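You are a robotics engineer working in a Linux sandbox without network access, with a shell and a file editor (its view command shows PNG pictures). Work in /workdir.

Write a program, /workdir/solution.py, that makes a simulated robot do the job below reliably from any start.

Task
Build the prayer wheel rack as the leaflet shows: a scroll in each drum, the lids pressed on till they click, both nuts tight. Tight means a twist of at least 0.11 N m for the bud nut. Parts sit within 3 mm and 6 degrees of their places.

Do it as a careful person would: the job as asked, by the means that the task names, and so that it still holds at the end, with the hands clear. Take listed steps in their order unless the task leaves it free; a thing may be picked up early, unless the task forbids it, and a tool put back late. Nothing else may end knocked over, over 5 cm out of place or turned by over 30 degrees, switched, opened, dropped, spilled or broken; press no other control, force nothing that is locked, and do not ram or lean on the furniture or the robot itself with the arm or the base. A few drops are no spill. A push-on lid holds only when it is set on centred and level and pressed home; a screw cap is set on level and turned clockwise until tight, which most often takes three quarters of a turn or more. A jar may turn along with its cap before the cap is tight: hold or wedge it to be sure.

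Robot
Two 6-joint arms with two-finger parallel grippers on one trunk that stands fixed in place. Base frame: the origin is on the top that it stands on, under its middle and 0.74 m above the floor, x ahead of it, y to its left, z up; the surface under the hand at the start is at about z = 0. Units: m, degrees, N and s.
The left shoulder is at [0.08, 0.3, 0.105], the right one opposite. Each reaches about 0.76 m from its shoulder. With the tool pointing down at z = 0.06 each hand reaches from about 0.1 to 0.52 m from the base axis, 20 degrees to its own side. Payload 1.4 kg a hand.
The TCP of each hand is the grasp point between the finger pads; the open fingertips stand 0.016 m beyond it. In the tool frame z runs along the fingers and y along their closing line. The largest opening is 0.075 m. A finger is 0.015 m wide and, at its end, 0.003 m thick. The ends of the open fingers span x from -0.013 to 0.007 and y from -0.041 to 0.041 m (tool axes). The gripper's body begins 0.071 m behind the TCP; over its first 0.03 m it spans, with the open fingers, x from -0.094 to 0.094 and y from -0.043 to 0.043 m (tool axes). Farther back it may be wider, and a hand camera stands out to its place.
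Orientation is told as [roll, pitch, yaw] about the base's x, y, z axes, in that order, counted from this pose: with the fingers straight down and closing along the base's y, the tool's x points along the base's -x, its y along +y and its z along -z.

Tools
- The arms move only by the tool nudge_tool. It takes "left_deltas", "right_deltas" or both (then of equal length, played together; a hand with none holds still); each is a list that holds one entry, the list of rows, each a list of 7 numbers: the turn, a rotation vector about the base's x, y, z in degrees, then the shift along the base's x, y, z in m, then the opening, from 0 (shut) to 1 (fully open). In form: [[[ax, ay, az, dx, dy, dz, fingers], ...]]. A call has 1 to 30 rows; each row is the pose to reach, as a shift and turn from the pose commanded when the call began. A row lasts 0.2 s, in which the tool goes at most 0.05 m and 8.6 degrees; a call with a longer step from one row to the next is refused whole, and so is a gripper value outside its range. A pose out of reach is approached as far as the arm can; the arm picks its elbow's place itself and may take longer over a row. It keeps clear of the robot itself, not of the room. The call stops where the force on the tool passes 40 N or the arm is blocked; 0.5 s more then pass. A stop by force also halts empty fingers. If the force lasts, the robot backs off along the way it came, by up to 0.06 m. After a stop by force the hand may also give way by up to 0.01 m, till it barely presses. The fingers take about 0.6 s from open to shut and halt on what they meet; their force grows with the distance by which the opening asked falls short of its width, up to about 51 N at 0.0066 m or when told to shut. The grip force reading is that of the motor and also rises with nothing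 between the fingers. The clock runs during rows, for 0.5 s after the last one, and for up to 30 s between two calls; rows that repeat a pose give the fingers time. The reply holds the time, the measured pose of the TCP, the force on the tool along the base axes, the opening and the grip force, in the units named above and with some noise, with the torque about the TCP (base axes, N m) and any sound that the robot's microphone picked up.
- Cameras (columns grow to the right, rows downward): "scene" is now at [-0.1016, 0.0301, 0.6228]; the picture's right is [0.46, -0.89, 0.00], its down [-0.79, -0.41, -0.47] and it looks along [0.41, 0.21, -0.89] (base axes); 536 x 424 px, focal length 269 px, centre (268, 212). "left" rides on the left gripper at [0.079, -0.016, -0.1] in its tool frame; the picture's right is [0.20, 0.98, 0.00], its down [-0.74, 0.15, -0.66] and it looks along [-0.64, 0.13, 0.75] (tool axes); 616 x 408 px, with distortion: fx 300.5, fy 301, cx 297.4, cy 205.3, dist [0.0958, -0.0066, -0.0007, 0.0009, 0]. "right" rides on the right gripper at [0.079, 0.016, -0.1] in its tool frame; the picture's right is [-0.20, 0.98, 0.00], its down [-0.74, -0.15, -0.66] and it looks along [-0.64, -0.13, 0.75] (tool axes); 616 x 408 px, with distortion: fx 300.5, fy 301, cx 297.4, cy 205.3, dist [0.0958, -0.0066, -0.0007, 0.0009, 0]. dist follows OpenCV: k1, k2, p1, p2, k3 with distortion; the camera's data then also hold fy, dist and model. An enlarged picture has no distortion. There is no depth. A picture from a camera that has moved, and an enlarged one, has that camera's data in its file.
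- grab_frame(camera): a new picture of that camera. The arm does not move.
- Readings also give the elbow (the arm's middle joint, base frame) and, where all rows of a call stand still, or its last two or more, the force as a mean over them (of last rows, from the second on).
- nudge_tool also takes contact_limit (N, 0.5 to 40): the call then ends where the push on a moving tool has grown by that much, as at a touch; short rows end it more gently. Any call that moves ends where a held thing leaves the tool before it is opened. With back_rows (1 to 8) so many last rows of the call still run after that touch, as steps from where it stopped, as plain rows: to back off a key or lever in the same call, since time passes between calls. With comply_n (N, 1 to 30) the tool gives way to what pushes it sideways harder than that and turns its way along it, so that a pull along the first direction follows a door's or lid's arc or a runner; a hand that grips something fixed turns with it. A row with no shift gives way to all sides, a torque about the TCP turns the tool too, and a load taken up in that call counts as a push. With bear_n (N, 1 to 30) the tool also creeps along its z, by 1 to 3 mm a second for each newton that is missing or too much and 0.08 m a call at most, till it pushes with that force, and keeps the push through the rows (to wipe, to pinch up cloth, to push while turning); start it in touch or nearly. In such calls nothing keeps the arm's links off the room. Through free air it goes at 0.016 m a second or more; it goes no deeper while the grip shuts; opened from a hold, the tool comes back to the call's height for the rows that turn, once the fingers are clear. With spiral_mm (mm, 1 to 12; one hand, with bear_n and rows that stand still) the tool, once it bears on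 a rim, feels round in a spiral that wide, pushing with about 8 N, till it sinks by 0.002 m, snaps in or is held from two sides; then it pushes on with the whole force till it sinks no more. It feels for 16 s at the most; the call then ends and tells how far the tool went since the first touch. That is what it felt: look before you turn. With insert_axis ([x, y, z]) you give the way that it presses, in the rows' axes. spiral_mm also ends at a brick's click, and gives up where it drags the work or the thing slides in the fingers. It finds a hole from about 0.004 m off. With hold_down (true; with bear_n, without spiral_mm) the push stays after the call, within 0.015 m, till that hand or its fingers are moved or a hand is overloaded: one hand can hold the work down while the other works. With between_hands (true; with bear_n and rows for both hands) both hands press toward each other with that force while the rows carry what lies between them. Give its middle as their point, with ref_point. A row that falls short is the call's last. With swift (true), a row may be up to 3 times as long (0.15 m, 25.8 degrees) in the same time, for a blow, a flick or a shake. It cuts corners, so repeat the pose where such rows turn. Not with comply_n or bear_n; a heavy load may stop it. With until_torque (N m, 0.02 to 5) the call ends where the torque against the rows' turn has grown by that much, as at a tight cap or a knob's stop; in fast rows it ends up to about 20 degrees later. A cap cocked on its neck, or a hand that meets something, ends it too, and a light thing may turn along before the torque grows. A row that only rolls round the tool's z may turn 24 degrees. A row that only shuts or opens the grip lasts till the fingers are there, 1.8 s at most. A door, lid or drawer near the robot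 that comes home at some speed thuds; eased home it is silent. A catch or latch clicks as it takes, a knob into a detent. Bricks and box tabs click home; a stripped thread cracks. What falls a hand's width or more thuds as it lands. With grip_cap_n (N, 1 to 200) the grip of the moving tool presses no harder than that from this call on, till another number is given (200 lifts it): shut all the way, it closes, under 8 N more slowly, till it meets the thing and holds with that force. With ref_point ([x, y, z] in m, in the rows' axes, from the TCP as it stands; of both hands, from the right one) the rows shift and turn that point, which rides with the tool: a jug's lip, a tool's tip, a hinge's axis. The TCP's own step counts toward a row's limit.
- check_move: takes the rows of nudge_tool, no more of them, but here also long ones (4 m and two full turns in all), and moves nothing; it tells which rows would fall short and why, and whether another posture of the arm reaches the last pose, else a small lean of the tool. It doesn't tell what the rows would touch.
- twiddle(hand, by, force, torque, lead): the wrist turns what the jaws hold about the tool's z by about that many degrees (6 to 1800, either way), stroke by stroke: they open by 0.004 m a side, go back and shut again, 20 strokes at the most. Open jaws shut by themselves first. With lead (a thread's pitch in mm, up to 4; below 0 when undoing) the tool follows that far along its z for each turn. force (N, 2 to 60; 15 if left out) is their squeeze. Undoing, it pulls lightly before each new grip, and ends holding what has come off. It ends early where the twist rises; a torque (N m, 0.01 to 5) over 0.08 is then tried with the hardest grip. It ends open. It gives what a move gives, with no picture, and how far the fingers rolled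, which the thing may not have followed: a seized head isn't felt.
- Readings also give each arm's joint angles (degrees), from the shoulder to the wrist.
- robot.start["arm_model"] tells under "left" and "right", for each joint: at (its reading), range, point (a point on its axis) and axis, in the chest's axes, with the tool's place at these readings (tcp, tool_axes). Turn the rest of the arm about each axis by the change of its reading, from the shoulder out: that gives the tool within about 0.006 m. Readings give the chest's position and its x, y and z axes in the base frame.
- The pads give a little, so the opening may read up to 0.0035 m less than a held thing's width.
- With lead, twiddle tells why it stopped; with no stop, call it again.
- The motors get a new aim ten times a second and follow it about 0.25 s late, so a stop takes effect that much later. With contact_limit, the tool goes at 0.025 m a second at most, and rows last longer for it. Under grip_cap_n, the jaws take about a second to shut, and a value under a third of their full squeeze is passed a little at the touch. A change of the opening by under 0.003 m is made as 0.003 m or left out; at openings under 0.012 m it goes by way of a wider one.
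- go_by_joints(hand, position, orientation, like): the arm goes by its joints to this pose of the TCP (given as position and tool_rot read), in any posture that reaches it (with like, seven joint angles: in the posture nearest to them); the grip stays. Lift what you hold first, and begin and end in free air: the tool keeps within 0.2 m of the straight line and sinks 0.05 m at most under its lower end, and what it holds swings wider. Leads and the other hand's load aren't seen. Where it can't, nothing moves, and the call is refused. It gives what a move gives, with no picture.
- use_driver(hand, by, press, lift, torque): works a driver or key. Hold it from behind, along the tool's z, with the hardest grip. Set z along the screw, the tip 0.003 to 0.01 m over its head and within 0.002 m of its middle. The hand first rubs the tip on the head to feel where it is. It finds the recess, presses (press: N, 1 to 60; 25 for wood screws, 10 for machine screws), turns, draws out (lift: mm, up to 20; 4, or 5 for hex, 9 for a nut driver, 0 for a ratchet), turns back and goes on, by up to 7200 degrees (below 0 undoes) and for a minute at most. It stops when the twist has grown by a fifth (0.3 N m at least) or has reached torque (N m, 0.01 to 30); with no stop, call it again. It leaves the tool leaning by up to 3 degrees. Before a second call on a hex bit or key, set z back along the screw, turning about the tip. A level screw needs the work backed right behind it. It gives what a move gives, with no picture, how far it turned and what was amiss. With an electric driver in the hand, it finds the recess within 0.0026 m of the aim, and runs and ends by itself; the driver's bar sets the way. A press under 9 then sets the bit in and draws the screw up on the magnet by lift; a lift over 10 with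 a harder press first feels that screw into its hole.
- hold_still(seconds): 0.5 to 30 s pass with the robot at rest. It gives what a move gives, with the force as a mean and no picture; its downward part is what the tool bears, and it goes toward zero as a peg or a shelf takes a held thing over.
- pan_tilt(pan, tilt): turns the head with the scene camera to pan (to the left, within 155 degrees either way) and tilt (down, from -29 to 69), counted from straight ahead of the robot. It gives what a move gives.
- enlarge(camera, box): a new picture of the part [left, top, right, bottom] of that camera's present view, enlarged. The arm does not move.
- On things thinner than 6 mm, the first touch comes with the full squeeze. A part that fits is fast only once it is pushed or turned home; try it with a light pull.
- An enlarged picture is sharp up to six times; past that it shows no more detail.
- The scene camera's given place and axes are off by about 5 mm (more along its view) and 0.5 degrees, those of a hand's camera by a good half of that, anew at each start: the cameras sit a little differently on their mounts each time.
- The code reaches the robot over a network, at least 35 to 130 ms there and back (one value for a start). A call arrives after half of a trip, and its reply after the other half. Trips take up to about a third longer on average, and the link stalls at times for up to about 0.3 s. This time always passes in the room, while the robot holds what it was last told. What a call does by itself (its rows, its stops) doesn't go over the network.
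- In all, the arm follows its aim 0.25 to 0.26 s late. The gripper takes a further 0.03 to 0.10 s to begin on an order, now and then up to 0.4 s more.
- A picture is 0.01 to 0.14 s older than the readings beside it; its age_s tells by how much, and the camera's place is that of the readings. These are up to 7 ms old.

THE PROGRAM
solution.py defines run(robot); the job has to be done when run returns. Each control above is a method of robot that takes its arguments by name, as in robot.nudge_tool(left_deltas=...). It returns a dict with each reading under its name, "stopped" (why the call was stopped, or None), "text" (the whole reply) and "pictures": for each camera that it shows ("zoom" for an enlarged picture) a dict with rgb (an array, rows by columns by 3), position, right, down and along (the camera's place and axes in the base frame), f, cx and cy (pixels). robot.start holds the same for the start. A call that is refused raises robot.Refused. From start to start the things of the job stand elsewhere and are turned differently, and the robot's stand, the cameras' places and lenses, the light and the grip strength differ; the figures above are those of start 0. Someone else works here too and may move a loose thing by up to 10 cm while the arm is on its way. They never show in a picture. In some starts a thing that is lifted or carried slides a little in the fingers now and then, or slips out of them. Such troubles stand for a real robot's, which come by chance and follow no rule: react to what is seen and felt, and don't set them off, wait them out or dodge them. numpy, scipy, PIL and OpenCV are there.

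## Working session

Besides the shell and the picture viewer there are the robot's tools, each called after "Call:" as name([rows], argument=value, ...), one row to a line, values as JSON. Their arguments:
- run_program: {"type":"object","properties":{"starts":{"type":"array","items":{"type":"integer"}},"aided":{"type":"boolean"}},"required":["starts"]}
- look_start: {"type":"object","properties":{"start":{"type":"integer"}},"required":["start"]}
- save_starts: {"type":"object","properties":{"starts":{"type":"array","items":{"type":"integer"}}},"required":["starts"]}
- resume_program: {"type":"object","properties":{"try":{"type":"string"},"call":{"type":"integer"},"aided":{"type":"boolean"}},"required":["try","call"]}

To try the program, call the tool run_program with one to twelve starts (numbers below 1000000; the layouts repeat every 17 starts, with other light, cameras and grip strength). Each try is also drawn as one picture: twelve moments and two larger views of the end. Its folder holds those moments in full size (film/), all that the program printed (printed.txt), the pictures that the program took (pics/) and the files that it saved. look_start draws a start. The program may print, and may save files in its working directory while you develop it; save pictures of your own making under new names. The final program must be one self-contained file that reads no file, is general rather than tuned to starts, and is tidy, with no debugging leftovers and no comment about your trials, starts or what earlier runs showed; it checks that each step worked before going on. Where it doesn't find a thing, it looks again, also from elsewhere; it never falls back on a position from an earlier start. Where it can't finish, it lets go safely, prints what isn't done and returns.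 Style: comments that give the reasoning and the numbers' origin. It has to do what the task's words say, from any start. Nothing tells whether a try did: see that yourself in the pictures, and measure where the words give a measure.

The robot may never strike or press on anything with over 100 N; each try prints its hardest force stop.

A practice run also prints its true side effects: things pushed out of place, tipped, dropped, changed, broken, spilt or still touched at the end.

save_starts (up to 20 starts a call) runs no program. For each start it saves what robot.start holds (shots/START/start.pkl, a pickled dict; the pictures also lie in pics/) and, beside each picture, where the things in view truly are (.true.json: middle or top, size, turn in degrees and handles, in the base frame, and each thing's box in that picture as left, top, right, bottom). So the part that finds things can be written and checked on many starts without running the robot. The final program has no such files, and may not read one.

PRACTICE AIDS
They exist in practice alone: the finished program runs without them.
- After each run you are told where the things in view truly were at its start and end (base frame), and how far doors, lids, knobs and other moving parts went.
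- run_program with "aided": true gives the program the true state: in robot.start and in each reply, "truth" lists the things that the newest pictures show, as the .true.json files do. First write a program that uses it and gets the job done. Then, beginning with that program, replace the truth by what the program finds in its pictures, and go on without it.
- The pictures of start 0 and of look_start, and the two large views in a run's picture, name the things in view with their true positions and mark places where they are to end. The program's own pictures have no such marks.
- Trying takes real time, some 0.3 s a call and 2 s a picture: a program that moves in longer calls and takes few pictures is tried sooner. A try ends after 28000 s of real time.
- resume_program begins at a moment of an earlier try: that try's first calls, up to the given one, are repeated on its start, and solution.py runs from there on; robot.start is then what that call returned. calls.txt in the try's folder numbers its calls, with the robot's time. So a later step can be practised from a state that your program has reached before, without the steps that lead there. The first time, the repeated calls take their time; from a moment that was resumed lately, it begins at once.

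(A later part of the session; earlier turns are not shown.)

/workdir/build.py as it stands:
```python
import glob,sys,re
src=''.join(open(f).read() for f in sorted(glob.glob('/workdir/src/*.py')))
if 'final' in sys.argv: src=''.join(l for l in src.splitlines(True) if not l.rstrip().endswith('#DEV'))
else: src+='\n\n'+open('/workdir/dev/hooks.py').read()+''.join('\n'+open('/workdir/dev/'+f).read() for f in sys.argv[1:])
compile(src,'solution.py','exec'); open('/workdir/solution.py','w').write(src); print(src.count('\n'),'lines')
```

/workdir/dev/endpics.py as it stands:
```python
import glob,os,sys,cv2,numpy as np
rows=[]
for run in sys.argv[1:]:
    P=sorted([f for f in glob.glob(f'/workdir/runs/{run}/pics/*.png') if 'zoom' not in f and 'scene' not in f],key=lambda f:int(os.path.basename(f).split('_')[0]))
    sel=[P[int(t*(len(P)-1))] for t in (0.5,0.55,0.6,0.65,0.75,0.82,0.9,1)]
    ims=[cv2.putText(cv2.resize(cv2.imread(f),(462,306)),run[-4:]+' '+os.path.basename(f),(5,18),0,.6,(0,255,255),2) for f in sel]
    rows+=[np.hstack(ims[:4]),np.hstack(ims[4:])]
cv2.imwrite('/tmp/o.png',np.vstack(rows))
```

```bash
cd /workdir; cat src/e_world.py
```

```text
# ---------------------------------------------------------------------------------------------
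# Looking: finding the things, keeping track of them, and mapping what else stands on the table
# ---------------------------------------------------------------------------------------------

CELL = 0.01
GRID = np.stack([*np.meshgrid(np.arange(-0.35, 0.95, CELL), np.arange(-1.1, 1.1, CELL), indexing="ij"),
                 np.zeros((130, 220))], -1)
ROUND = ("bush", "nut", "scroll", "lid", "drum")
EITHER_WAY_UP = ("bush", "scroll")
FOUND = 0.42  # the share of its outline by which a thing counts as seen; 0.6 to 0.9 is usual
# How far a thing may have moved since it was last seen; the smaller doubts are tried first.
ON_TABLE = (on_table(0.3), on_table(4, 1.5), on_table(40, 10))
PERCHED = spread((2, 2, 0.5), (1, 1, 6))
IN_HAND = (spread((0.15, 0.3, 0.1), 0.15), spread((1.5, 6, 1), (4, 1, 4)), spread((3, 20, 2), (10, 1.5, 10)))


def from_bases(P):
    """Distance on the table to the nearer arm's base."""
    return np.hypot(P[..., 0] - 0.06, np.abs(P[..., 1]) - 0.3)


def settled(T):
    """A pose made level, and set on the table or on the stand's base, whichever is nearer."""
    return shift(*T[:2, 3], BASE_TOP * MM * (T[2, 3] > BASE_TOP / 2 * MM)) @ turn(2, heading(T[:3, 0]))


def disc(radius):
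    return cv2.getStructuringElement(cv2.MORPH_ELLIPSE, (2 * int(radius) + 1,) * 2)


def silhouette(view, shapes, T):
    mask = np.zeros(view.size[::-1], np.uint8)
    for shape in shapes:
        points = apply(T, shape.outline(inv(T)[:3, 3])[0])
        points = points[points[:, 2] > 0.02]
        if len(points) > 2:
            uv = np.clip(view.project(points), -3000, 3000)
            cv2.fillConvexPoly(mask, cv2.convexHull(np.round(uv).astype(np.int32)), 1)
    return mask


def colour_cast(picture):
    """By how much a camera shows the table, just in front of the robot, off its average colour."""
    view = View(picture)
    points = apply(inv(view.told), GRID[norm(GRID - (0.3, 0, 0), axis=-1) < 0.35])
    uv = view.project(points)
    uv = uv[view.shows(uv, points[:, 2]) & (sample(view.maps["wood"], uv) > 0.9)]
    return np.median(sample(view.hue, uv), 0) - WOOD if len(uv) > 30 else np.zeros(2)


def plain(view):
    """In warm light a wall comes close to the table's colour, but there is still a step between the
    two. This marks the regions, bounded by such steps, of which next to nothing is as warm as wood."""
    warmth = cv2.GaussianBlur(view.warmth, (0, 0), 1)
    even = cv2.morphologyEx(warmth, cv2.MORPH_GRADIENT, disc(3)) < 0.15  # the step is 0.3 to 0.4
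    labels = cv2.connectedComponents(even.astype(np.uint8))[1]
    surplus = np.bincount(labels.ravel(), (warmth.ravel() > WOOD.sum() - 0.1) - 0.1)
    return (even & (surplus[labels] < 0)).astype(np.float32)


class Rig:
    """The robot with what is known about it and about the table."""

    def __init__(self, robot):
        self.robot, self.belief = robot, Belief()
        self.arms = [Arm(self, hand) for hand in SIDE]
        self.head_mount = self.belief.add(spread(0.5, (5, 5, 8)))
        self.pan, self.clicked, self.chance = None, False, np.random.default_rng(0)
        self.stand, self.things, self.done = None, [], []
        self.fronts = []  # places where the clutter is known to be the leaflet's front
        self.lost = {}  # by name, where a part was last known to be before it fell or went missing
        self.casts = {name: colour_cast(robot.start["pictures"][name]) for name in ("scene", *SIDE)}
        self.bare, self.covered, self.searched, self.pale, self.printed = np.zeros((5,) + GRID.shape[:2], bool)
        self.map_clutter()

    def call(self, name, **arguments):
        try:
            reply = getattr(self.robot, name)(**arguments)
        except self.robot.Refused as refusal:
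            raise Setback(f"{name} was refused: {refusal}") from refusal
        count_call(name, reply)  #DEV
        self.clicked |= bool(re.search("snap|click", str(reply.get("heard"))))
        for arm in self.arms if "left_position" in reply else ():
            arm.take(reply)
        return reply

    def other(self, arm):
        return self.arms[arm is self.arms[0]]

    def loose(self, name=None):
        return [t for t in self.things if t.kind and not t.carrier and name in (None, t.name)]

    def seated(self, name):
        return [t for t in self.things if t.name == name and t.carrier is self.stand]

    def missing(self, name):
        return len(self.open_places(name)) > sum(t.name == name for t in self.things)

    def suspects(self):
        """Where there seem to be too many of a kind, one of them is something else."""
        return [part for part in self.loose() if len(self.loose(part.name)) > len(self.open_places(part.name))]

    def open_places(self, name):
        return [place for place in KINDS[name].places if (name, place) not in self.done]

    def lose(self, part, fell=False):
        """Strike a part off the list. If it fell, it may also have knocked a neighbour over."""
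        log("lost", part.name, part.middle())  #DEV
        self.things.remove(part)
        self.lost[part.name] = part.middle()
        for other in self.loose():
            other.doubtful |= other.name in ROUND and fell and norm((other.middle() - part.middle())[:2]) < 0.08

    def finish(self, part):
        """From now on a part counts as a piece of the stand."""
        self.things.remove(part)
        self.done.append((part.name, part.place))
        self.stand.shapes, self.clicked = assembly(self.done), False
        for arm in self.arms:
            arm.aim, arm.shunned = None, []

    def picture(self, arm=None, box=None):
        """A view from that arm's camera (or the scene camera). It holds until the robot moves."""
        name = arm.hand if arm else "scene"
        picture = (self.call("enlarge", camera=name, box=box)["pictures"]["zoom"] if box else
                   self.call("grab_frame", camera=name)["pictures"][name])
        if not self.casts[name].any():  # it hasn't had the table in view so far
            self.casts[name] = colour_cast(picture)
        view = View(picture, self.casts[name])
        view.arm, x = arm, lambda: self.belief.x
        if arm:
            view.slots = np.r_[arm.slots(), arm.mount]
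            view.camera = lambda: arm.pose() @ arm.lens @ step(x()[arm.mount])
        else:
            view.slots, view.camera = self.head_mount, lambda: view.told @ step(x()[self.head_mount])
        balls = [FIXED_BALLS] + [a.balls() if a is not arm else link_balls(a.hand, a.true(a.q))[:6] for a in self.arms]
        balls = carried(inv(view.camera()), np.vstack(balls))
        balls = balls[np.argsort(-balls[:, 2])]
        for (u, v), (_, _, depth, radius) in zip(view.project(balls[:, :3]), balls):
            if depth > 1.5 * radius and abs(u) + abs(v) < 5000:  # the links' corners stand out a little
                cv2.circle(view.robot, (int(u), int(v)), int(1.15 * view.f[0] * radius / depth), depth, -1)
        return view

    def closer(self, view, point, size):
        """The view enlarged to that far round a point, or the view itself where that gains little."""
        p = apply(inv(view.camera()), point)
        half = np.maximum(view.f[1] * size * norm(p) / p[2] ** 2 / view.size[1], 1 / 12) * view.size
        if p[2] < 0.05 or half[0] > 0.3 * view.size[0]:
            return view
        middle = np.clip(view.project(p), half + 1, view.size - half - 1)
        return self.picture(view.arm, [int(v) for v in np.r_[middle - half, middle + half]])

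    def screens(self, view, T, size, but=None):
        """What may hide something of that size at T before the camera."""
        to_camera, found = inv(view.camera()), []
        for thing in self.things:
            pose = to_camera @ thing.pose()
            apart = norm(unit(pose[:3, 3]) - unit(T[:3, 3]))
            if thing is not but and apart < 1.2 * (size / norm(T[:3, 3]) + thing.size / norm(pose[:3, 3])):
                found.append((pose, thing.shapes))
        if view.arm:
            found.append((to_camera @ view.arm.pose(), finger_shapes(view.arm.width)))
        return found

    def measure(self, view, shapes, pose, slots, others):
        """Fit shapes to a view near where they are expected. Returns the share of their outline
        that was found (0 for a fit that can't be right), and what there is to learn from it."""
        prior, J, cov = self.belief.predict(pose, slots)

        def merit(found):
            d = gap(prior, found[0])
            return found[2] * min(found[3] / 40, 1) - 0.002 * d @ inv(cov) @ d

        best = fit(view, shapes, prior, prior, cov, others)
        blur = np.sqrt(np.trace(cov[3:, 3:])) * view.f[0] / norm(prior[:3, 3])  # in pixels
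        for seed in range(int(np.clip(blur / 2.5, best[2] < 0.7, 4))):  # one search alone can go astray
            start = search(view, shapes, prior, 2 * cov, others, seed)
            best = max(best, fit(view, shapes, start, prior, cov, others), key=merit)
        T, after, share, count = best
        d = gap(prior, T)
        share *= min(count / 22, 1) * (d @ inv(cov) @ d < 36) * (norm(d[3:]) < 0.125)  # things are moved by 0.1 at most
        show_fit(view, shapes, prior, T, others, cov, after, share, count, share > FOUND)  #DEV
        return share, (pose, J, cov, T, after)

    def seek(self, view, thing):
        """Measure a thing of the job."""
        def pose():
            return thing.seen(view.camera())

        return self.measure(view, thing.shapes, pose, np.r_[view.slots, thing.slots(), thing.bias],
                            self.screens(view, pose(), thing.size, thing))

    def observe(self, view, thing, *doubts):
        """Find a thing in a view, allowing in turn for its having shifted by each of the doubts.
        A wider search finds false matches more easily, so it has to do clearly better."""
        known = self.belief.P
        best = FOUND, known, None
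        for level, doubt in enumerate(doubts or (0.0,)):
            if best[0] < 0.62:
                self.belief.P = known.copy()
                self.belief.loosen(thing.slot, doubt)
                share, lesson = self.seek(view, thing)
                if share > best[0] + (0.2 if best[2] else 0.12 * bool(level)):
                    best = share, self.belief.P, lesson
        self.belief.P = best[1]
        if best[2]:
            self.belief.learn(*best[2])
        return bool(best[2])

    def in_sight(self, view, thing):
        """Whether most of a thing's outline should show in a view."""
        T = inv(view.camera()) @ thing.pose()
        P, N, _ = outline(thing.shapes, T, self.screens(view, T, thing.size, thing))
        return T[2, 3] > 0.05 and in_pixels(view, T, P, N)[3].sum() > 0.6 * len(outline(thing.shapes, T)[0])

    def observe_landmarks(self, view):
        """Things whose places are known tell where a hand's camera truly is."""
        for thing in [self.stand] + self.loose():
            if not thing.doubtful and self.in_sight(view, thing) and norm((thing.pose() - view.camera())[:3, 3]) < 0.6:
                self.observe(view, thing)

    def observe_fingers(self, view):
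        """The fingers in their own camera's picture tell how the camera sits on the hand."""
        arm, shapes = view.arm, finger_shapes(view.arm.width)
        share, lesson = self.measure(view, shapes, lambda: inv(view.camera()) @ arm.pose(), arm.mount, ())
        if share > 0.6:
            self.belief.learn(*lesson)

    def from_stand(self, point):
        """How far from the stand's base a point is, seen from above; below 0 over it."""
        return SHAPES["stand"][0].distance(apply(inv(self.stand.pose()), np.r_[point[:2], BASE_TOP / 2 * MM]))

    def explained(self, view, margin=3 * MM, but_base=False):
        """The pixels taken up by the robot and by the things already known, with a margin."""
        to_camera, mask = inv(view.camera()), view.robot < FAR
        for thing in self.things + [view.arm] * bool(view.arm):
            T = to_camera @ thing.pose()
            if T[2, 3] > 0.03:
                first = 1 if but_base and thing is self.stand else 0
                shapes = finger_shapes(thing.width) if thing is view.arm else thing.shapes[first:]
                mask |= cv2.dilate(silhouette(view, shapes, T), disc(1.5 + view.f[0] * margin / T[2, 3])) > 0
        return mask

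    def likeness(self, view, shapes, pose, cov, ground=("wood",)):
        """How well a model, searched for near a pose, matches: its score (0 if it doesn't) and pose."""
        camera = view.camera()
        prior, _, unsure = self.belief.predict(lambda: inv(view.camera()) @ pose, view.slots)
        cov = cov + unsure * bool(view.arm)
        others = self.screens(view, prior, 0.16 if shapes[0].colour == "red" else 0.06)
        T, share, count = prior, 0, 0
        for seed in range(3 if view.arm else 1):  # from close by, half an outline can hold a search fast
            if not seed or 0.3 < share < 0.65:
                found = fit(view, shapes, search(view, shapes, T, cov, others, seed, count=240), prior, cov, others)
                T, _, share, count = max(found, (T, None, share, count), key=lambda entry: entry[2])
        body = silhouette(view, [s for s in shapes if s.colour != "steel"], T)
        rim = cv2.dilate(body, disc(2 + view.f[0] * 4 * MM / T[2, 3])) > cv2.dilate(body, disc(1))
        body, rim = (body > 0) & view.fresh, rim & view.fresh
        if share < 0.45 or count < 0.55 * len(outline(shapes, T)[0]) or not body.any() or not rim.any():
            return 0, None
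        material = view.maps[shapes[0].colour]
        fill, spill, wood = material[body].mean(), material[rim].mean(), sum(view.maps[k][rim].mean() for k in ground)
        log("  like", [k for k in SHAPES if SHAPES[k] is shapes], (camera @ T)[:3, 3], "share %.2f fill %.2f spill %.2f wood %.2f" % (share, fill, spill, wood))  #DEV
        # A part is filled with its material and has table round it; the leaflet's drawings have paper.
        return (share + fill - 2 * spill if fill > 0.55 and spill < 0.35 and wood > 0.3 else 0), camera @ T

    def adopt(self, view, name, spot, tilt=0):
        """Add a thing to the list that stands on the table or on the stand's base, if it is seen there."""
        cov, seen = on_table(15, 10 if tilt % 180 else 0.1 if name in ROUND else 3), inv(view.camera()) @ spot
        for twin in self.loose():  # from afar, a part can have seemed to be some 2 cm off, or of another kind
            if norm((twin.pose() - spot)[:2, 3]) < (0.03 if twin.name == name else 0.012):
                if not self.observe(view, twin, 0.0, cov):
                    self.things.remove(twin)
                elif twin.name == name and norm((twin.pose() - view.camera() @ seen)[:2, 3]) < 0.8 * twin.kind.width:
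                    return False
        thing = Thing(self.belief, name, settled(view.camera() @ seen), cov, tilt)
        if self.observe(view, thing):
            self.things.append(thing)
            self.stand, thing.doubtful = thing if name == "stand" else self.stand, name in self.lost and name in ROUND
            if name not in self.lost:  # it may have passed for clutter, with the table that it hides
                self.covered &= thing.distance(GRID) > 0.07
            log("found", name, thing.middle(), "tilt", tilt, "heading %.0f" % heading(spot[:3, 0]))  #DEV
            return True
        return False

    def find_lacquered(self, view, name):
        """Look for the stand or the rail: the red as seen from above is matched with a rectangle."""
        base = SHAPES[name][0]
        uv = view.project(apply(inv(view.camera()), GRID.reshape(-1, 3) + 1.5 * base.half[2] * UP))
        shown = view.inside(uv) & (sample((~self.explained(view)).astype(np.float32), uv) > 0.5)
        red = ((2 * sample(view.maps["red"], uv) - 1) * shown).reshape(GRID.shape[:2]).astype(np.float32)
        offsets, yaws, scores = np.mgrid[-20:21, -20:21].transpose(1, 2, 0) * CELL, np.arange(0, 180, 4), []
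        for yaw in yaws:
            beyond = (np.abs(offsets @ turn(2, yaw)[:2, :2]) - base.half[:2]).max(-1)
            inner, band = ramp(beyond, CELL / 2, -CELL / 2), (beyond > CELL) & (beyond < 3 * CELL)
            scores.append(cv2.filter2D(red, -1, inner / inner.sum() - 0.5 * band / band.sum()))
        scores = np.array(scores) * (from_bases(GRID) < 0.8)
        for _ in range(3):
            k, i, j = np.unravel_index(scores.argmax(), scores.shape)
            if scores[k, i, j] < 0.4:
                break
            close = self.closer(view, GRID[i, j] + 0.03 * UP, 0.2)
            close.fresh = ~self.explained(close)
            score, pose = self.likeness(close, SHAPES[name], shift(*GRID[i, j]) @ turn(2, yaws[k]),
                                        spread((0.7, 0.7, 4), (25, 15, 6)))
            if score and self.adopt(close, name, pose):
                return
            scores[:, norm(GRID - GRID[i, j], axis=-1) < 0.06] = 0

    def scan(self, view):
        """Bring the list of things in line with a view: drop what has gone, add what is new."""
        to_camera = inv(view.camera())
        for part in self.loose():
            T = to_camera @ part.pose()
            P = outline(part.shapes, T, self.screens(view, T, part.size, part))[0]
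            points = apply(T, 0.6 * P + 0.2 * part.kind.height * UP)
            uv = view.project(points)
            uv = uv[view.shows(uv, points[:, 2])]
            if len(uv) > 0.7 * len(outline(part.shapes, T)[0]):
                own = cv2.dilate(view.maps[part.shapes[0].colour], disc(view.f[0] * 6 * MM / T[2, 3]))
                if sample(own, uv).mean() < 0.25 and sample(view.maps["wood"] + view.maps["red"], uv).mean() > 0.7:
                    self.lose(part)
        for name in ("stand", "rail"):
            if not any(t.name == name for t in self.things) and (self.stand or name == "stand"):
                self.find_lacquered(view, name)
        tried = []
        while True:
            brass = (view.maps["metal"] > 0.3) & ~self.explained(view)
            if any(self.missing(name) and self.from_stand(point) < 0.05 for name, point in self.lost.items()):
                brass |= (view.maps["gold"] > view.maps["red"] + 0.3) & ~self.explained(view, but_base=True)
            _, _, stats, middles = cv2.connectedComponentsWithStats(brass.astype(np.uint8))
            for area, middle in sorted(zip(stats[1:, 4], map(tuple, middles[1:])), reverse=True):
                point = view.on_level(view.camera(), np.array(middle), 0.012)
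                if point is None or from_bases(point) > 0.85 or any(norm(point - p) < 0.012 for p in tried):
                    continue
                # A bush, the smallest part, shows some 300 square mm; the largest about ten times that.
                if 80 < area * (apply(to_camera, point)[2] / view.f[0] / MM) ** 2 < 12000 and area >= 3:
                    tried.append(point)
                    if self.identify(self.closer(view, point, 0.06), point):
                        break
            else:
                return

    def matches(self, view, name, point, fallen):
        """How well a kind of round part matches on the ray to a point: upright on the table or, if it
        may have fallen, at any of its rests and on the stand's base too. Gives (score, name, spot, tilt)."""
        eye, found = view.camera()[:3, 3], []
        for tilt, level in itertools.product((0,) + TIPPED[name].rests * fallen, (0, BASE_TOP * MM)[:1 + fallen]):
            rest, turned = lying(name, tilt), bool(tilt % 180)
            height = level + apply(rest, KINDS[name].height / 2 * UP)[2]
            centre = eye + (point - eye) * (eye[2] - height) / (eye[2] - point[2])
            if fallen and (self.from_stand(centre) > 0.01 if level else self.from_stand(centre) < 0):
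                continue
            cov = moved_on(spread((0.7, 0.7, 18 if turned else 0.1), (10, 10, 2)), rest)
            for yaw in range(0, 180 if name in EITHER_WAY_UP else 360, 45) if turned else (0,):
                score, pose = self.likeness(view, SHAPES[name], shift(*centre[:2], level) @ turn(2, yaw) @ rest, cov,
                                            ("wood", "red")[:1 + fallen])
                found += [(score, name, pose @ inv(rest), tilt)] if score else []
        return found

    def identify(self, view, point):
        """Try each kind of round part at a spot of brass colour, and adopt the best that matches."""
        view.fresh, matches = ~self.explained(view, MM, bool(self.lost)), []
        for name in ROUND:
            fallen = name in self.lost and self.missing(name) and self.from_clutter(point * [1, 1, 0]) > -0.02
            matches += self.matches(view, name, point, bool(fallen))
        score, *match = max(matches, key=lambda match: match[0], default=(0,))
        return score > 1.0 and self.adopt(view, *match)

    def rests_seen(self, view, part):
        """The matches, at all of its rests, for a part that is already on the list."""
        self.things.remove(part)
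        view.fresh = ~self.explained(view, MM, True)
        keep_view(self, view, part)  #DEV
        matches = self.matches(view, part.name, part.middle(), True)
        self.things.append(part)
        return matches

    def note_table(self, view):
        """Note where a view shows bare table, and where something that isn't of the job covers it."""
        points = apply(inv(view.camera()), GRID)
        uv = view.project(points)
        near = cv2.dilate(self.explained(view, 8 * MM).astype(np.uint8), disc(0.03 * view.f[0]))
        shown = view.inside(uv) & (points[..., 2] > 0.05)
        tinted = view.maps["wood"] * plain(view)
        wood = sample(view.maps["wood"] - tinted, uv) > 0.5
        self.bare |= shown & wood & ((self.walls > 0) | (not view.arm))  # the scene camera knows walls best
        self.searched |= shown & wood
        other = shown & ~wood & (sample(near, uv) == 0)
        self.covered |= other & bool(self.stand)  # until it is found, the stand would pass for clutter
        self.pale |= other & (sample(view.maps["wall"] + tinted, uv) > 0.5)
        self.printed |= other & (sample(view.maps["red"], uv) > 0.9)
        self.map_clutter()

    def map_clutter(self):
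        """Signed distances to the patches that were never seen bare (jars, leaflet), and to the walls.
        A wall is wide and pale, reaches to the map's border, has none of the leaflet's red drawings,
        and goes on where an arm hides it."""
        def shaped(mask, *steps):
            for operation, cells in steps:
                mask = cv2.morphologyEx(mask.astype(np.uint8), operation, disc(cells)) > 0
            return mask

        def distances(mask):
            outside, inside = (cv2.distanceTransform(m.astype(np.uint8), cv2.DIST_L2, 5) for m in (~mask, mask))
            return (np.minimum(outside, 50) - np.minimum(inside, 50) - 1) * CELL

        self.clutter = distances(shaped(self.covered & ~self.bare, (cv2.MORPH_OPEN, 1), (cv2.MORPH_CLOSE, 2)))
        free = shaped(self.bare, (cv2.MORPH_OPEN, 2)) | (from_bases(GRID) < 0.13)
        free |= shaped(self.printed & ~self.bare, (cv2.MORPH_OPEN, 1), (cv2.MORPH_DILATE, 10))
        wide = shaped(self.pale & ~free, (cv2.MORPH_OPEN, 5))
        labels = cv2.connectedComponents(np.pad(wide, 3, constant_values=True).astype(np.uint8))[1]
        self.walls = distances(shaped(labels[3:-3, 3:-3] == labels[0, 0], (cv2.MORPH_CLOSE, 15)) & ~free)

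    def from_clutter(self, P):
        """Clearance of points from the clutter. Its height isn't seen: it is taken to be a jar's at
        the edge, and to rise steeply behind that. The leaflet's front slopes up from the table at 58 degrees."""
        d, walls = (sample(image, (P[..., 1::-1] - GRID[0, 0, 1::-1]) / CELL) for image in (self.clutter, self.walls))
        clear = np.maximum(d, P[..., 2] - np.clip(0.115 - 3 * (d + 0.03), 0.115, 0.3))
        for point in self.fronts:
            sloping = np.maximum(clear, 0.87 * (d + CELL) + 0.5 * P[..., 2])
            clear = np.where(norm((P - point)[..., :2], axis=-1) < 0.2, sloping, clear)
        return np.minimum(clear, walls)

    def overview(self, pan):
        """The scene camera's view at that pan, tilted so as to take in 0.1 to 1 m from the post."""
        if pan != self.pan:
            self.call("pan_tilt", pan=pan, tilt=58)
            self.pan = pan
        return self.picture()

    def survey(self):
        for pan in (60, 0, -60)[::1 if self.pan == 60 else -1]:
            view = self.overview(pan)
            if self.stand and self.in_sight(view, self.stand):
                # Seen from several pans, the stand also shows how the camera sits on the head.
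                self.observe(self.closer(view, self.stand.middle(), 0.2), self.stand, *ON_TABLE)
            self.scan(view)
            self.note_table(view)
```

```bash
cd /workdir; cat src/h_job.py
```

```text
# ---------------------------------------------------------------------------------------------
# The job
# ---------------------------------------------------------------------------------------------

PATIENCE = 24  # moves spent on one part after which the job is given up
TROUBLES = Setback, ValueError, IndexError, cv2.error  # the others come from a view or a plan with nothing in it


def glance(rig, arm):
    """Take in what a hand's camera sees from where it is."""
    view = rig.picture(arm)
    rig.observe_landmarks(view)
    for part in rig.suspects():
        if rig.in_sight(view, part) and norm(part.middle() - view.camera()[:3, 3]) < 0.45:
            rig.things.remove(part)
            if not rig.identify(rig.closer(view, part.middle(), 0.06), part.middle()):
                rig.things.append(part)
    rig.scan(view)
    rig.note_table(view)


def visit(rig, point):
    """Bring a hand to where its camera looks down on a point, and tell which arm that is."""
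    arm, posture = vantage(rig, point, (0.22, 0.3), lambda cameras: coverage(cameras, point[None])[:, 0])
    travel(rig, arm, posture)
    return arm


def explore(rig, names, glances):
    """As long as parts are missing, look with the hands' cameras where the table wasn't seen bare."""
    def near(points, reach):
        return np.exp(-(np.min([norm((GRID - point)[..., :2], axis=-1) for point in points], 0) / reach) ** 2)

    for arm in rig.arms:
        if any(map(rig.missing, names)) and not arm.load:
            glance(rig, arm)
    for part in rig.suspects():
        if any(map(rig.missing, names)) and part in rig.suspects():
            with contextlib.suppress(Setback):
                glance(rig, visit(rig, part.middle()))
    # Parts stand within some 0.2 m of one another, and one that fell is most likely close by.
    # Most of what looks like clutter is clutter, but a part may stand hidden behind it.
    worth = near([thing.middle() for thing in rig.things], 0.18)
    worth += sum(8 * near([point], 0.12) for name, point in rig.lost.items() if rig.missing(name))
    worth *= (from_bases(GRID) < 0.78) * (0.15 + (rig.clutter > 0)) * (norm(GRID, axis=-1) > 0.05)
    for body in FEET + rig.things:
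        worth[body.distance(GRID) < 0.015] = 0
    for _ in range(glances):
        if not any(map(rig.missing, names)):
            break
        unseen = cv2.GaussianBlur(worth * ~rig.searched, (0, 0), 2)
        cells = np.unravel_index(np.argsort(-unseen, None)[:400], unseen.shape)
        point = GRID[cells][0]
        worth *= 1 - 0.9 * near([point], 0.06)
        log("explore", point, unseen.max(), [n for n in names if rig.missing(n)])  #DEV
        with contextlib.suppress(Setback):
            arm, posture = vantage(rig, point + 0.01 * UP, (0.22, 0.3, 0.42, 0.56),
                                   lambda cameras: coverage(cameras, GRID[cells]) @ unseen[cells] / unseen[cells].sum())
            travel(rig, arm, posture)
            worth[cells] *= 1 - 0.6 * (coverage(arm.pose() @ arm.lens, GRID[cells]) > 0)
            glance(rig, arm)


def look_on_stand(rig, kind):
    """A part that fell over its spindle or stud, and isn't on the table, may have dropped onto it.
    The rail may also have stayed on the studs' tops, with both of its ends or with one."""
    high = kind.tip - kind.seat
    perches = [shift(z=high * (a + b) / 2) @ turn(1, np.degrees(high * (a - b) / (np.ptp(STUDS) * MM)))
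               for a, b in itertools.product(range(1 + (kind.name == "rail")), repeat=2)]
    for place in rig.open_places(kind.name) if kind.name in rig.lost else ():
        top = apply(seat_of(rig, kind, place), (kind.height + 0.02) * UP)
        if not rig.missing(kind.name) or norm((top - rig.lost[kind.name])[:2]) > 0.03:
            continue
        part, shares = Thing(rig.belief, kind.name, np.eye(4), on_table(1)), []
        view = rig.closer(look(rig, visit(rig, top), rig.stand), top - 0.02 * UP, part.size)
        doubt = PERCHED if kind.name == "rail" else spread((1, 1, 0.1), (0.5, 0.5, 2))
        for perch in perches:
            part.put(rig.stand, shift(place * MM, 0, kind.rest) @ perch, doubt)
            shares.append(rig.seek(view, part)[0])
        part.put(rig.stand, shift(place * MM, 0, kind.rest) @ perches[np.argmax(shares)], doubt)
        if rig.observe(view, part):
            part.place = place
            rig.things.append(part)
            if kind.name in ("bush", "drum", "scroll") and height_left(rig, part) < 3 * MM:
                rig.finish(part)


def calibrate(rig, arm):
    """Learn an arm's errors by looking at the stand from three postures, at first from well clear."""
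    visited = []
    for margin in (0.07, 0.05, 0.04):
        Q = outlooks(rig, arm, rig.stand.middle(), (0.26, 0.33, 0.42, 0.52), margin)
        if len(Q):
            novelty = (np.min([norm(Q - q, axis=1) for q in visited], 0) if visited
                       else -norm(Q - tucked(arm, 0), axis=1))
            visited.append(Q[np.argmax(np.minimum(novelty, 70) - 0.1 * norm(Q - arm.q, axis=1))])
            with contextlib.suppress(Setback):
                travel(rig, arm, visited[-1])
                rig.observe(rig.picture(arm), rig.stand, *ON_TABLE)
            report(rig, arm)  #DEV


def prepare(rig):
    """Draw the arms in, turn them out of the scene camera's way as far as walls allow, and find the things."""
    for arm in rig.arms[::-1]:
        rig.observe_fingers(rig.picture(arm))
        start = arm.pose()
        with contextlib.suppress(Setback):
            arm.swing([arm.posture(lifted(arm, shift(*-0.08 * (start[:3, 3] - base_of(arm.hand))) @ start, 0.05)),
                       tucked(arm, arm.q[0])])
        rig.note_table(rig.overview(60 * SIDE[arm.hand]))
    for outward in (60, 0, 30):
        if not rig.stand:
            for arm in rig.arms:
                Q = np.array([tucked(arm, angle * SIDE[arm.hand]) for angle in np.linspace(outward, 0, 5)])
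                with contextlib.suppress(Setback):
                    arm.swing([Q[np.minimum(room(rig, arm, Q, OPEN), 0.015).argmax()]])
            rig.survey()
    if not rig.stand:
        raise Setback("the stand wasn't found")
    for arm in rig.arms:
        calibrate(rig, arm)
        view = rig.overview(60 * SIDE[arm.hand])  # with the arm over here, what it hid comes into view
        rig.scan(view)
        rig.note_table(view)
        with contextlib.suppress(Setback):
            park(rig, arm)
    explore(rig, KINDS, 4)


def out_of_reach(rig, kind, setbacks):
    """A part that should be raked in now. The rail is the rake, so the nuts are seen to before it goes on.
    What a hand can just about get at is raked too, but taken as it is at every third try."""
    parts = rig.loose("nut" if kind.name == "rail" else kind.name) if rig.open_places("rail") else []
    far = [part for part in parts if from_bases(part.middle()) > HANDY + 0.02 and (9 if setbacks % 3 < 2 else np.inf)
           <= (9 if part.tilt else hold_costs(rig, part, part.pose())[0].min())]
    return far[0] if far and (kind.name == "rail" or far == parts) else None


def advance(rig, kind, setbacks):
    """Do the next thing that brings a part of this kind nearer to being fast in its place."""
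    places, far = rig.open_places(kind.name), out_of_reach(rig, kind, setbacks)
    holder = next((arm for arm in rig.arms if arm.load), None)
    doubtful = [part for part in rig.loose(kind.name) if part.doubtful]
    fallen = [part for part in rig.loose(kind.name) if part.tilt]
    if holder and setbacks % 2 and holder.load.kind is kind and not (far and kind.name == "rail"):
        put_on(rig, holder, places)
    elif holder:  # a second try didn't help, so the part is taken anew
        set_down(rig, holder, free_spots(rig, holder.load))
    elif rig.seated(kind.name):
        (tighten if kind.name == "nut" else reseat)(rig, rig.seated(kind.name)[0])
    elif far and rig.loose("rail"):
        rake(rig, far)
    elif doubtful:
        inspect(rig, doubtful[0])
    elif fallen:
        arm, *how, spots = choose_turn(rig, fallen[0])
        take(rig, arm, *how)
        set_down(rig, arm, spots)
    elif rig.loose(kind.name):
        k, arm, *how, spot = choose(rig, rig.loose(kind.name), [giving(rig, kind, place) for place in places])
        take(rig, arm, *how)
        if spot is None:
            put_on(rig, arm, [places[k]])
        else:
            set_down(rig, arm, [spot])
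    else:
        raise Setback(f"no {kind.name} is to be found")


def back_off(rig, arm):
    """Lift a hand clear of whatever it was at. It keeps its load, unless that is on the stand."""
    if arm.aim is not None:
        arm.shunned, arm.aim = arm.shunned + [arm.aim], None
    if arm.load and arm.load.place is not None:
        with contextlib.suppress(Setback):  # if it isn't home, it stays on the list
            leave(rig, arm)
    if arm.load:
        try:
            check_grip(arm, arm.load.kind)
        except Setback:
            rig.lose(arm.load, fell=True)
            arm.load = None
    if not arm.load and arm.opening == 0:
        arm.set_fingers(arm.width + 0.012)
    low = carried(arm.pose(), hand_balls(arm.hand, arm.width))[:, 2].min()
    low = min(low, *carried(arm.pose(), burden(arm))[:, 2]) if arm.load else low
    if low < 0.15:  # the stand with its nuts is that high
        rise(arm, 0.16 - low)
        arm.lose_track()
    if not park(rig, arm):  # the other arm may have to make way first
        park(rig, rig.other(arm), arm.balls(every=10))
        park(rig, arm)


def lower_first(rig):
    """The hand that was at work has to leave first, for the other one may be making room for it."""
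    return sorted(rig.arms, key=lambda arm: tip_height(arm.pose()))


def recover(rig, kind):
    """Clear the hands out of the way and look at everything again."""
    for arm in lower_first(rig):
        back_off(rig, arm)
    rig.searched[:] = False
    rig.survey()
    explore(rig, [kind.name], 3)
    look_on_stand(rig, kind)
    explore(rig, [kind.name], 5)


def build(rig):
    """Put the parts on kind by kind. Whatever goes wrong, the answer is to back off and look again."""
    for kind in KINDS.values():
        while rig.open_places(kind.name):
            done, setbacks, troubled = len(rig.done), 0, False
            for _ in range(PATIENCE):
                try:
                    if troubled:
                        recover(rig, kind)
                    troubled = False
                    checkpoint(rig, kind.name)  #DEV
                    if len(rig.done) == done:
                        advance(rig, kind, setbacks)
                except TROUBLES as trouble:
                    log("SETBACK", trouble, "" if isinstance(trouble, Setback) else crash())  #DEV
                    print(f"{kind.name}: {trouble}")
                    setbacks, troubled = setbacks + 1, True
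                if len(rig.done) > done and not troubled:
                    break
            else:
                return


def stow(rig):
    """Leave both hands empty and clear of the work."""
    for arm in lower_first(rig):
        for _ in range(3):
            with contextlib.suppress(*TROUBLES):
                back_off(rig, arm)
            if arm.load:
                with contextlib.suppress(*TROUBLES):
                    set_down(rig, arm, free_spots(rig, arm.load))
            elif tip_height(arm.pose()) > 0.17:
                break


def run(robot):
    rig = Rig(robot)
    try:
        prepare(rig)
    except TROUBLES as trouble:
        log("SETBACK", trouble, crash())  #DEV
        print(f"at the start: {trouble}")
    report(rig)  #DEV
    if rig.stand:
        build(rig)
        stow(rig)
    undone = [f"{len(rig.open_places(name))} x {name}" for name in KINDS if rig.open_places(name)]
    print("Not done: " + ", ".join(undone) if undone else "The rack is built.")
    log("FINISHED", undone, "real %.0f cpu %.0f" % (_time.time() - DEV.t0, _time.process_time()))  #DEV
```

```bash
cd /workdir; python build.py >/dev/null; OMP_NUM_THREADS=1 timeout 300 python dev/plan_test.py 13 1 2>&1 | tail -5; python build.py final; python dev/lint.py; cp -r src bak/src_054; cp solution.py bak/final_054.py; md5sum solution.py; grep -c DEV solution.py
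```

```text
13 1 done 15 clock 355 real 25 
2611 lines
unused local hides 334 {'eye', 'grow'}
undefined set()
long []
['# Arm kinematics. The lengths are those of robot.start["arm_model"]. Joints, in degrees: base,', '        self.hue = (-np.diff(np.log(self.rgb + 4)) - cast).astype(np.float32)']
36db5805be7e265ed3eda21a7624338f  solution.py
0
```

```bash
cd /workdir; sed -n 328,338p solution.py
```

```text
        a = np.linspace(0, 2 * np.pi, count, endpoint=False)
        out = np.c_[np.cos(a), np.sin(a), 0 * a]
        Q = self.centre + self.r * out
        N = unit(np.cross(np.cross(UP, out), Q - eye))
        return Q, N * np.sign((N * out).sum(1))[:, None]

    def hides(self, eye, P, grow):
        return np.zeros(len(P), bool)

    def distance(self, P):
        return np.ones(P.shape[:-1])
```

Call:
run_program(starts=[4093,4084,4088,4096,4080,4081])

```text
start 4093: the program ran to its end; ended at 1212 s after 1278 calls; force stops 0; side effects: none; picture: runs/054_start4093/film.png
truly, at the start (base frame, m): wheel stand middle [0.254, -0.301, 0.066], turned -90.0 degrees; bearing bush middle [0.228, 0.029, 0.005], turned 167.0 degrees; wheel drum middle [0.06, -0.133, 0.024], turned -175.0 degrees; paper scroll middle [0.149, 0.108, 0.019], turned -88.0 degrees; bearing bush middle [0.179, -0.156, 0.005], turned -152.0 degrees; wheel drum middle [0.307, 0.103, 0.024], turned 177.0 degrees; wheel drum middle [0.201, -0.706, 0.024], turned 10.0 degrees; paper scroll middle [0.048, -0.786, 0.019], turned 135.0 degrees; top rail middle [0.382, -0.334, 0.008], turned 79.0 degrees; drum lid middle [0.374, -0.12, 0.013], turned -164.0 degrees; drum lid middle [0.292, -0.858, 0.013], turned 74.0 degrees; drum lid middle [0.176, -0.621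, 0.013], turned 6.0 degrees; bud nut middle [0.437, -0.033, 0.014], turned -18.0 degrees; bud nut middle [0.295, -0.675, 0.014], turned 48.0 degrees; lid middle [0.585, 0.21, 0.065], turned -90.0 degrees; beeswax tin middle [0.585, 0.21, 0.035], turned -90.0 degrees
truly, at the end (base frame, m): wheel stand middle [0.253, -0.302, 0.066], turned -90.0 degrees; wheel drum middle [0.254, -0.302, 0.059], turned 123.0 degrees; wheel drum middle [0.254, -0.378, 0.059], turned 65.0 degrees; wheel drum middle [0.253, -0.226, 0.059], turned 136.0 degrees; top rail middle [0.254, -0.301, 0.114], turned 90.0 degrees; drum lid middle [0.254, -0.378, 0.09], turned 154.0 degrees; drum lid middle [0.253, -0.226, 0.09], turned -155.0 degrees; drum lid middle [0.254, -0.302, 0.09], turned 47.0 degrees; bud nut middle [0.253, -0.43, 0.135], turned -92.0 degrees; bud nut middle [0.253, -0.174, 0.135], turned 103.0 degrees; lid middle [0.585, 0.21, 0.065], turned -90.0 degrees; beeswax tin middle [0.585, 0.21, 0.035], turned -90.0 degrees; leaflet middle [0.611, -0.428, 0.133], turned -85.0 degrees
nut: tight at 0.19 N m
nut: tight at 0.20 N m
The rack is built.

start 4084: the program ran to its end; ended at 1203 s after 1320 calls; force stops 0; side effects: none; picture: runs/054_start4084/film.png
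truly, at the start (base frame, m): wheel stand middle [0.362, -0.205, 0.066], turned -47.0 degrees; bearing bush middle [0.387, -0.111, 0.005], turned -160.0 degrees; wheel drum middle [0.16, -0.015, 0.024], turned -84.0 degrees; paper scroll middle [0.074, 0.072, 0.019], turned 55.0 degrees; bearing bush middle [0.206, -0.273, 0.005], turned 86.0 degrees; wheel drum middle [0.013, -0.175, 0.024], turned -52.0 degrees; paper scroll middle [0.301, -0.39, 0.019], turned -20.0 degrees; wheel drum middle [0.752, -0.379, 0.024], turned 121.0 degrees; paper scroll middle [0.48, -0.173, 0.019], turned -163.0 degrees; top rail middle [0.31, -0.276, 0.008], turned 136.0 degrees; drum lid middle [0.077, -0.058, 0.013], turned 176.0 degrees; drum lid middle [0.658, -0.226, 0.013], turned 98.0 degrees; drum lid middle [0.571, -0.5, 0.013], turned -127.0 degrees; bud nut middle [0.243, -0.036, 0.014], turned 117.0 degrees; bud nut middle [0.656, -0.537, 0.014], turned -126.0 degrees; lid middle [0.194, 0.421, 0.065], turned -45.0 degrees
truly, at the end (base frame, m): wheel stand middle [0.362, -0.205, 0.066], turned -47.0 degrees; wheel drum middle [0.414, -0.261, 0.059], turned -168.0 degrees; wheel drum middle [0.311, -0.149, 0.059], turned -61.0 degrees; wheel drum middle [0.362, -0.205, 0.059], turned 152.0 degrees; top rail middle [0.361, -0.205, 0.114], turned 133.0 degrees; drum lid middle [0.311, -0.149, 0.09], turned 131.0 degrees; drum lid middle [0.414, -0.261, 0.09], turned 86.0 degrees; drum lid middle [0.362, -0.205, 0.09], turned -92.0 degrees; bud nut middle [0.275, -0.111, 0.135], turned 121.0 degrees; bud nut middle [0.449, -0.299, 0.135], turned -116.0 degrees
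nut: tight at 0.24 N m
nut: tight at 0.30 N m
The rack is built.

start 4088: the program ran to its end; ended at 1275 s after 1508 calls; force stops 0; side effects: none; picture: runs/054_start4088/film.png
truly, at the start (base frame, m): wheel stand middle [0.44, -0.235, 0.066], turned -49.0 degrees; bearing bush middle [0.43, -0.105, 0.005], turned 169.0 degrees; wheel drum middle [-0.072, -0.083, 0.024], turned -138.0 degrees; paper scroll middle [0.029, -0.142, 0.019], turned 66.0 degrees; bearing bush middle [0.404, -0.021, 0.005], turned -45.0 degrees; wheel drum middle [0.179, -0.06, 0.024], turned -73.0 degrees; paper scroll middle [0.583, -0.437, 0.019], turned 102.0 degrees; wheel drum middle [0.668, -0.67, 0.024], turned 79.0 degrees; paper scroll middle [0.513, -0.482, 0.019], turned 47.0 degrees; top rail middle [0.275, -0.387, 0.008], turned 10.0 degrees; drum lid middle [0.257, 0.112, 0.013], turned 32.0 degrees; drum lid middle [0.684, -0.543, 0.013], turned -97.0 degrees; drum lid middle [0.652, -0.311, 0.013], turned -178.0 degrees; bud nut middle [0.271, -0.112, 0.014], turned 104.0 degrees; bud nut middle [0.419, -0.426, 0.014], turned 46.0 degrees; lid middle [0.265, 0.35, 0.065], turned -45.0 degrees
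truly, at the end (base frame, m): wheel stand middle [0.44, -0.235, 0.066], turned -49.0 degrees; bearing bush middle [0.441, -0.235, 0.031], turned 179.0 degrees; wheel drum middle [0.441, -0.235, 0.059], turned 15.0 degrees; bearing bush middle [0.39, -0.178, 0.031], turned -33.0 degrees; wheel drum middle [0.39, -0.178, 0.059], turned -146.0 degrees; paper scroll middle [0.44, -0.234, 0.057], turned 130.0 degrees; bearing bush middle [0.491, -0.293, 0.031], turned 178.0 degrees; wheel drum middle [0.491, -0.292, 0.059], turned 120.0 degrees; paper scroll middle [0.491, -0.291, 0.057], turned 69.0 degrees; top rail middle [0.44, -0.235, 0.114], turned -49.0 degrees; drum lid middle [0.39, -0.178, 0.09], turned -3.0 degrees; drum lid middle [0.491, -0.292, 0.09], turned -74.0 degrees; drum lid middle [0.441, -0.235, 0.09], turned -142.0 degrees; bud nut middle [0.356, -0.139, 0.135], turned 58.0 degrees; bud nut middle [0.525, -0.331, 0.135], turned 61.0 degrees; beeswax tin middle [0.265, 0.35, 0.035], turned -45.0 degrees
drum: the right arm fell short
drum: the right arm fell short
nut: tight at 0.22 N m
nut: tight at 0.21 N m
The rack is built.

start 4096: the program ran to its end; ended at 1258 s after 1492 calls; force stops 0; side effects: none; picture: runs/054_start4096/film.png
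truly, at the start (base frame, m): wheel stand middle [0.456, -0.239, 0.066], turned -47.0 degrees; wheel drum middle [0.185, -0.052, 0.024], turned 60.0 degrees; paper scroll middle [0.057, -0.125, 0.019], turned -88.0 degrees; bearing bush middle [0.273, -0.042, 0.005], turned -82.0 degrees; wheel drum middle [0.428, -0.05, 0.024], turned -76.0 degrees; paper scroll middle [0.333, -0.37, 0.019], turned -31.0 degrees; bearing bush middle [0.63, -0.291, 0.005], turned -160.0 degrees; wheel drum middle [0.708, -0.567, 0.024], turned -121.0 degrees; paper scroll middle [0.462, -0.521, 0.019], turned -133.0 degrees; top rail middle [0.381, -0.28, 0.008], turned -45.0 degrees; drum lid middle [0.248, 0.018, 0.013], turned 48.0 degrees; drum lid middle [0.539, -0.471, 0.013], turned 101.0 degrees; drum lid middle [0.653, -0.432, 0.013], turned -85.0 degrees; bud nut middle [0.265, -0.358, 0.014], turned -35.0 degrees; lid middle [0.265, 0.35, 0.065], turned -45.0 degrees; beeswax tin middle [0.265, 0.35, 0.035], turned -45.0 degrees
truly, at the end (base frame, m): wheel stand middle [0.455, -0.24, 0.066], turned -48.0 degrees; wheel drum middle [0.404, -0.184, 0.059], turned -67.0 degrees; paper scroll middle [0.404, -0.183, 0.057], turned -120.0 degrees; paper scroll middle [0.507, -0.297, 0.057], turned -19.0 degrees; wheel drum middle [0.455, -0.24, 0.059], turned -73.0 degrees; paper scroll middle [0.456, -0.241, 0.057], turned -99.0 degrees; top rail middle [0.455, -0.24, 0.114], turned 133.0 degrees; drum lid middle [0.404, -0.184, 0.09], turned 15.0 degrees; drum lid middle [0.455, -0.24, 0.09], turned 136.0 degrees; bud nut middle [0.369, -0.146, 0.135], turned -23.0 degrees; bud nut middle [0.542, -0.334, 0.135], turned -175.0 degrees; lid middle [0.265, 0.35, 0.065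], turned -45.0 degrees; beeswax tin middle [0.265, 0.35, 0.035], turned -45.0 degrees
drum: the drum isn't seen where it was
nut: tight at 0.25 N m
nut: tight at 0.23 N m
The rack is built.

start 4080: the program ran to its end; ended at 1167 s after 1358 calls; force stops 0; side effects: none; picture: runs/054_start4080/film.png
truly, at the start (base frame, m): wheel stand middle [0.3, 0.317, 0.066], turned -86.0 degrees; bearing bush middle [0.42, 0.344, 0.005], turned -75.0 degrees; wheel drum middle [0.221, 0.556, 0.024], turned -74.0 degrees; paper scroll middle [0.186, 0.436, 0.019], turned 136.0 degrees; bearing bush middle [0.226, 0.627, 0.005], turned 36.0 degrees; wheel drum middle [0.128, 0.564, 0.024], turned 137.0 degrees; paper scroll middle [0.396, -0.169, 0.019], turned -11.0 degrees; bearing bush middle [0.141, 0.05, 0.005], turned 70.0 degrees; wheel drum middle [0.039, 0.089, 0.024], turned 95.0 degrees; paper scroll middle [0.128, -0.022, 0.019], turned 138.0 degrees; top rail middle [0.193, 0.238, 0.008], turned -94.0 degrees; drum lid middle [0.347, 0.053, 0.013], turned 57.0 degrees; drum lid middle [0.342, -0.09, 0.013], turned 156.0 degrees; bud nut middle [0.338, 0.68, 0.014], turned -168.0 degrees; bud nut middle [0.239, -0.127, 0.014], turned 79.0 degrees; lid middle [0.545, -0.33, 0.104], turned -90.0 degrees
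truly, at the end (base frame, m): wheel stand middle [0.299, 0.317, 0.066], turned -86.0 degrees; wheel drum middle [0.294, 0.393, 0.059], turned -76.0 degrees; wheel drum middle [0.299, 0.317, 0.059], turned 63.0 degrees; wheel drum middle [0.304, 0.241, 0.059], turned 117.0 degrees; top rail middle [0.299, 0.318, 0.114], turned -86.0 degrees; drum lid middle [0.294, 0.393, 0.09], turned 25.0 degrees; drum lid middle [0.299, 0.317, 0.09], turned 92.0 degrees; drum lid middle [0.304, 0.241, 0.09], turned -171.0 degrees; bud nut middle [0.291, 0.445, 0.135], turned 156.0 degrees; bud nut middle [0.308, 0.189, 0.135], turned 115.0 degrees
bush: the left arm stopped: stopped in row 6 (left hand): the held thing left the tool; the commanded pose is now the measured one
nut: tight at 0.30 N m
nut: tight at 0.20 N m
The rack is built.

start 4081: the program ran to its end; ended at 1245 s after 1383 calls; force stops 0; side effects: none; picture: runs/054_start4081/film.png
truly, at the start (base frame, m): wheel stand middle [0.276, 0.07, 0.066], turned -90.0 degrees; bearing bush middle [0.35, 0.047, 0.005], turned -91.0 degrees; wheel drum middle [0.201, 0.335, 0.024], turned -49.0 degrees; paper scroll middle [0.401, 0.543, 0.019], turned 147.0 degrees; bearing bush middle [0.118, 0.113, 0.005], turned 10.0 degrees; wheel drum middle [0.11, 0.483, 0.024], turned 135.0 degrees; paper scroll middle [0.273, -0.276, 0.019], turned 119.0 degrees; bearing bush middle [0.126, -0.015, 0.005], turned -129.0 degrees; wheel drum middle [0.198, -0.161, 0.024], turned 4.0 degrees; paper scroll middle [0.202, -0.349, 0.019], turned 65.0 degrees; top rail middle [0.195, 0.059, 0.008], turned -89.0 degrees; drum lid middle [0.375, 0.128, 0.013], turned -180.0 degrees; drum lid middle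 [0.334, -0.166, 0.013], turned -34.0 degrees; drum lid middle [0.517, -0.254, 0.013], turned -170.0 degrees; bud nut middle [0.408, 0.439, 0.014], turned -23.0 degrees; bud nut middle [0.403, -0.193, 0.014], turned -98.0 degrees
truly, at the end (base frame, m): wheel stand middle [0.276, 0.07, 0.066], turned -90.0 degrees; wheel drum middle [0.276, 0.07, 0.059], turned -119.0 degrees; wheel drum middle [0.276, 0.145, 0.059], turned -39.0 degrees; wheel drum middle [0.277, -0.006, 0.059], turned 10.0 degrees; top rail middle [0.276, 0.07, 0.114], turned -90.0 degrees; drum lid middle [0.276, 0.145, 0.09], turned -149.0 degrees; drum lid middle [0.276, 0.07, 0.09], turned -5.0 degrees; drum lid middle [0.277, -0.006, 0.09], turned -116.0 degrees; bud nut middle [0.275, 0.198, 0.135], turned -87.0 degrees; bud nut middle [0.277, -0.058, 0.135], turned -88.0 degrees; lid middle [0.545, -0.53, 0.104], turned -90.0 degrees; cinnabar jar middle [0.545, -0.53, 0.054], turned -90.0 degrees
nut: tight at 0.27 N m
nut: tight at 0.29 N m
The rack is built.
```

```bash
cd /workdir; python dev/endpics.py 054_start4096 2>&1 | tail -3; ls runs/054_start4096/film
```

```text
00_0s.png
01_26s.png
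02_65s.png
03_129s.png
04_201s.png
05_292s.png
06_427s.png
07_527s.png
08_652s.png
09_852s.png
10_1052s.png
11_1258s.png
```

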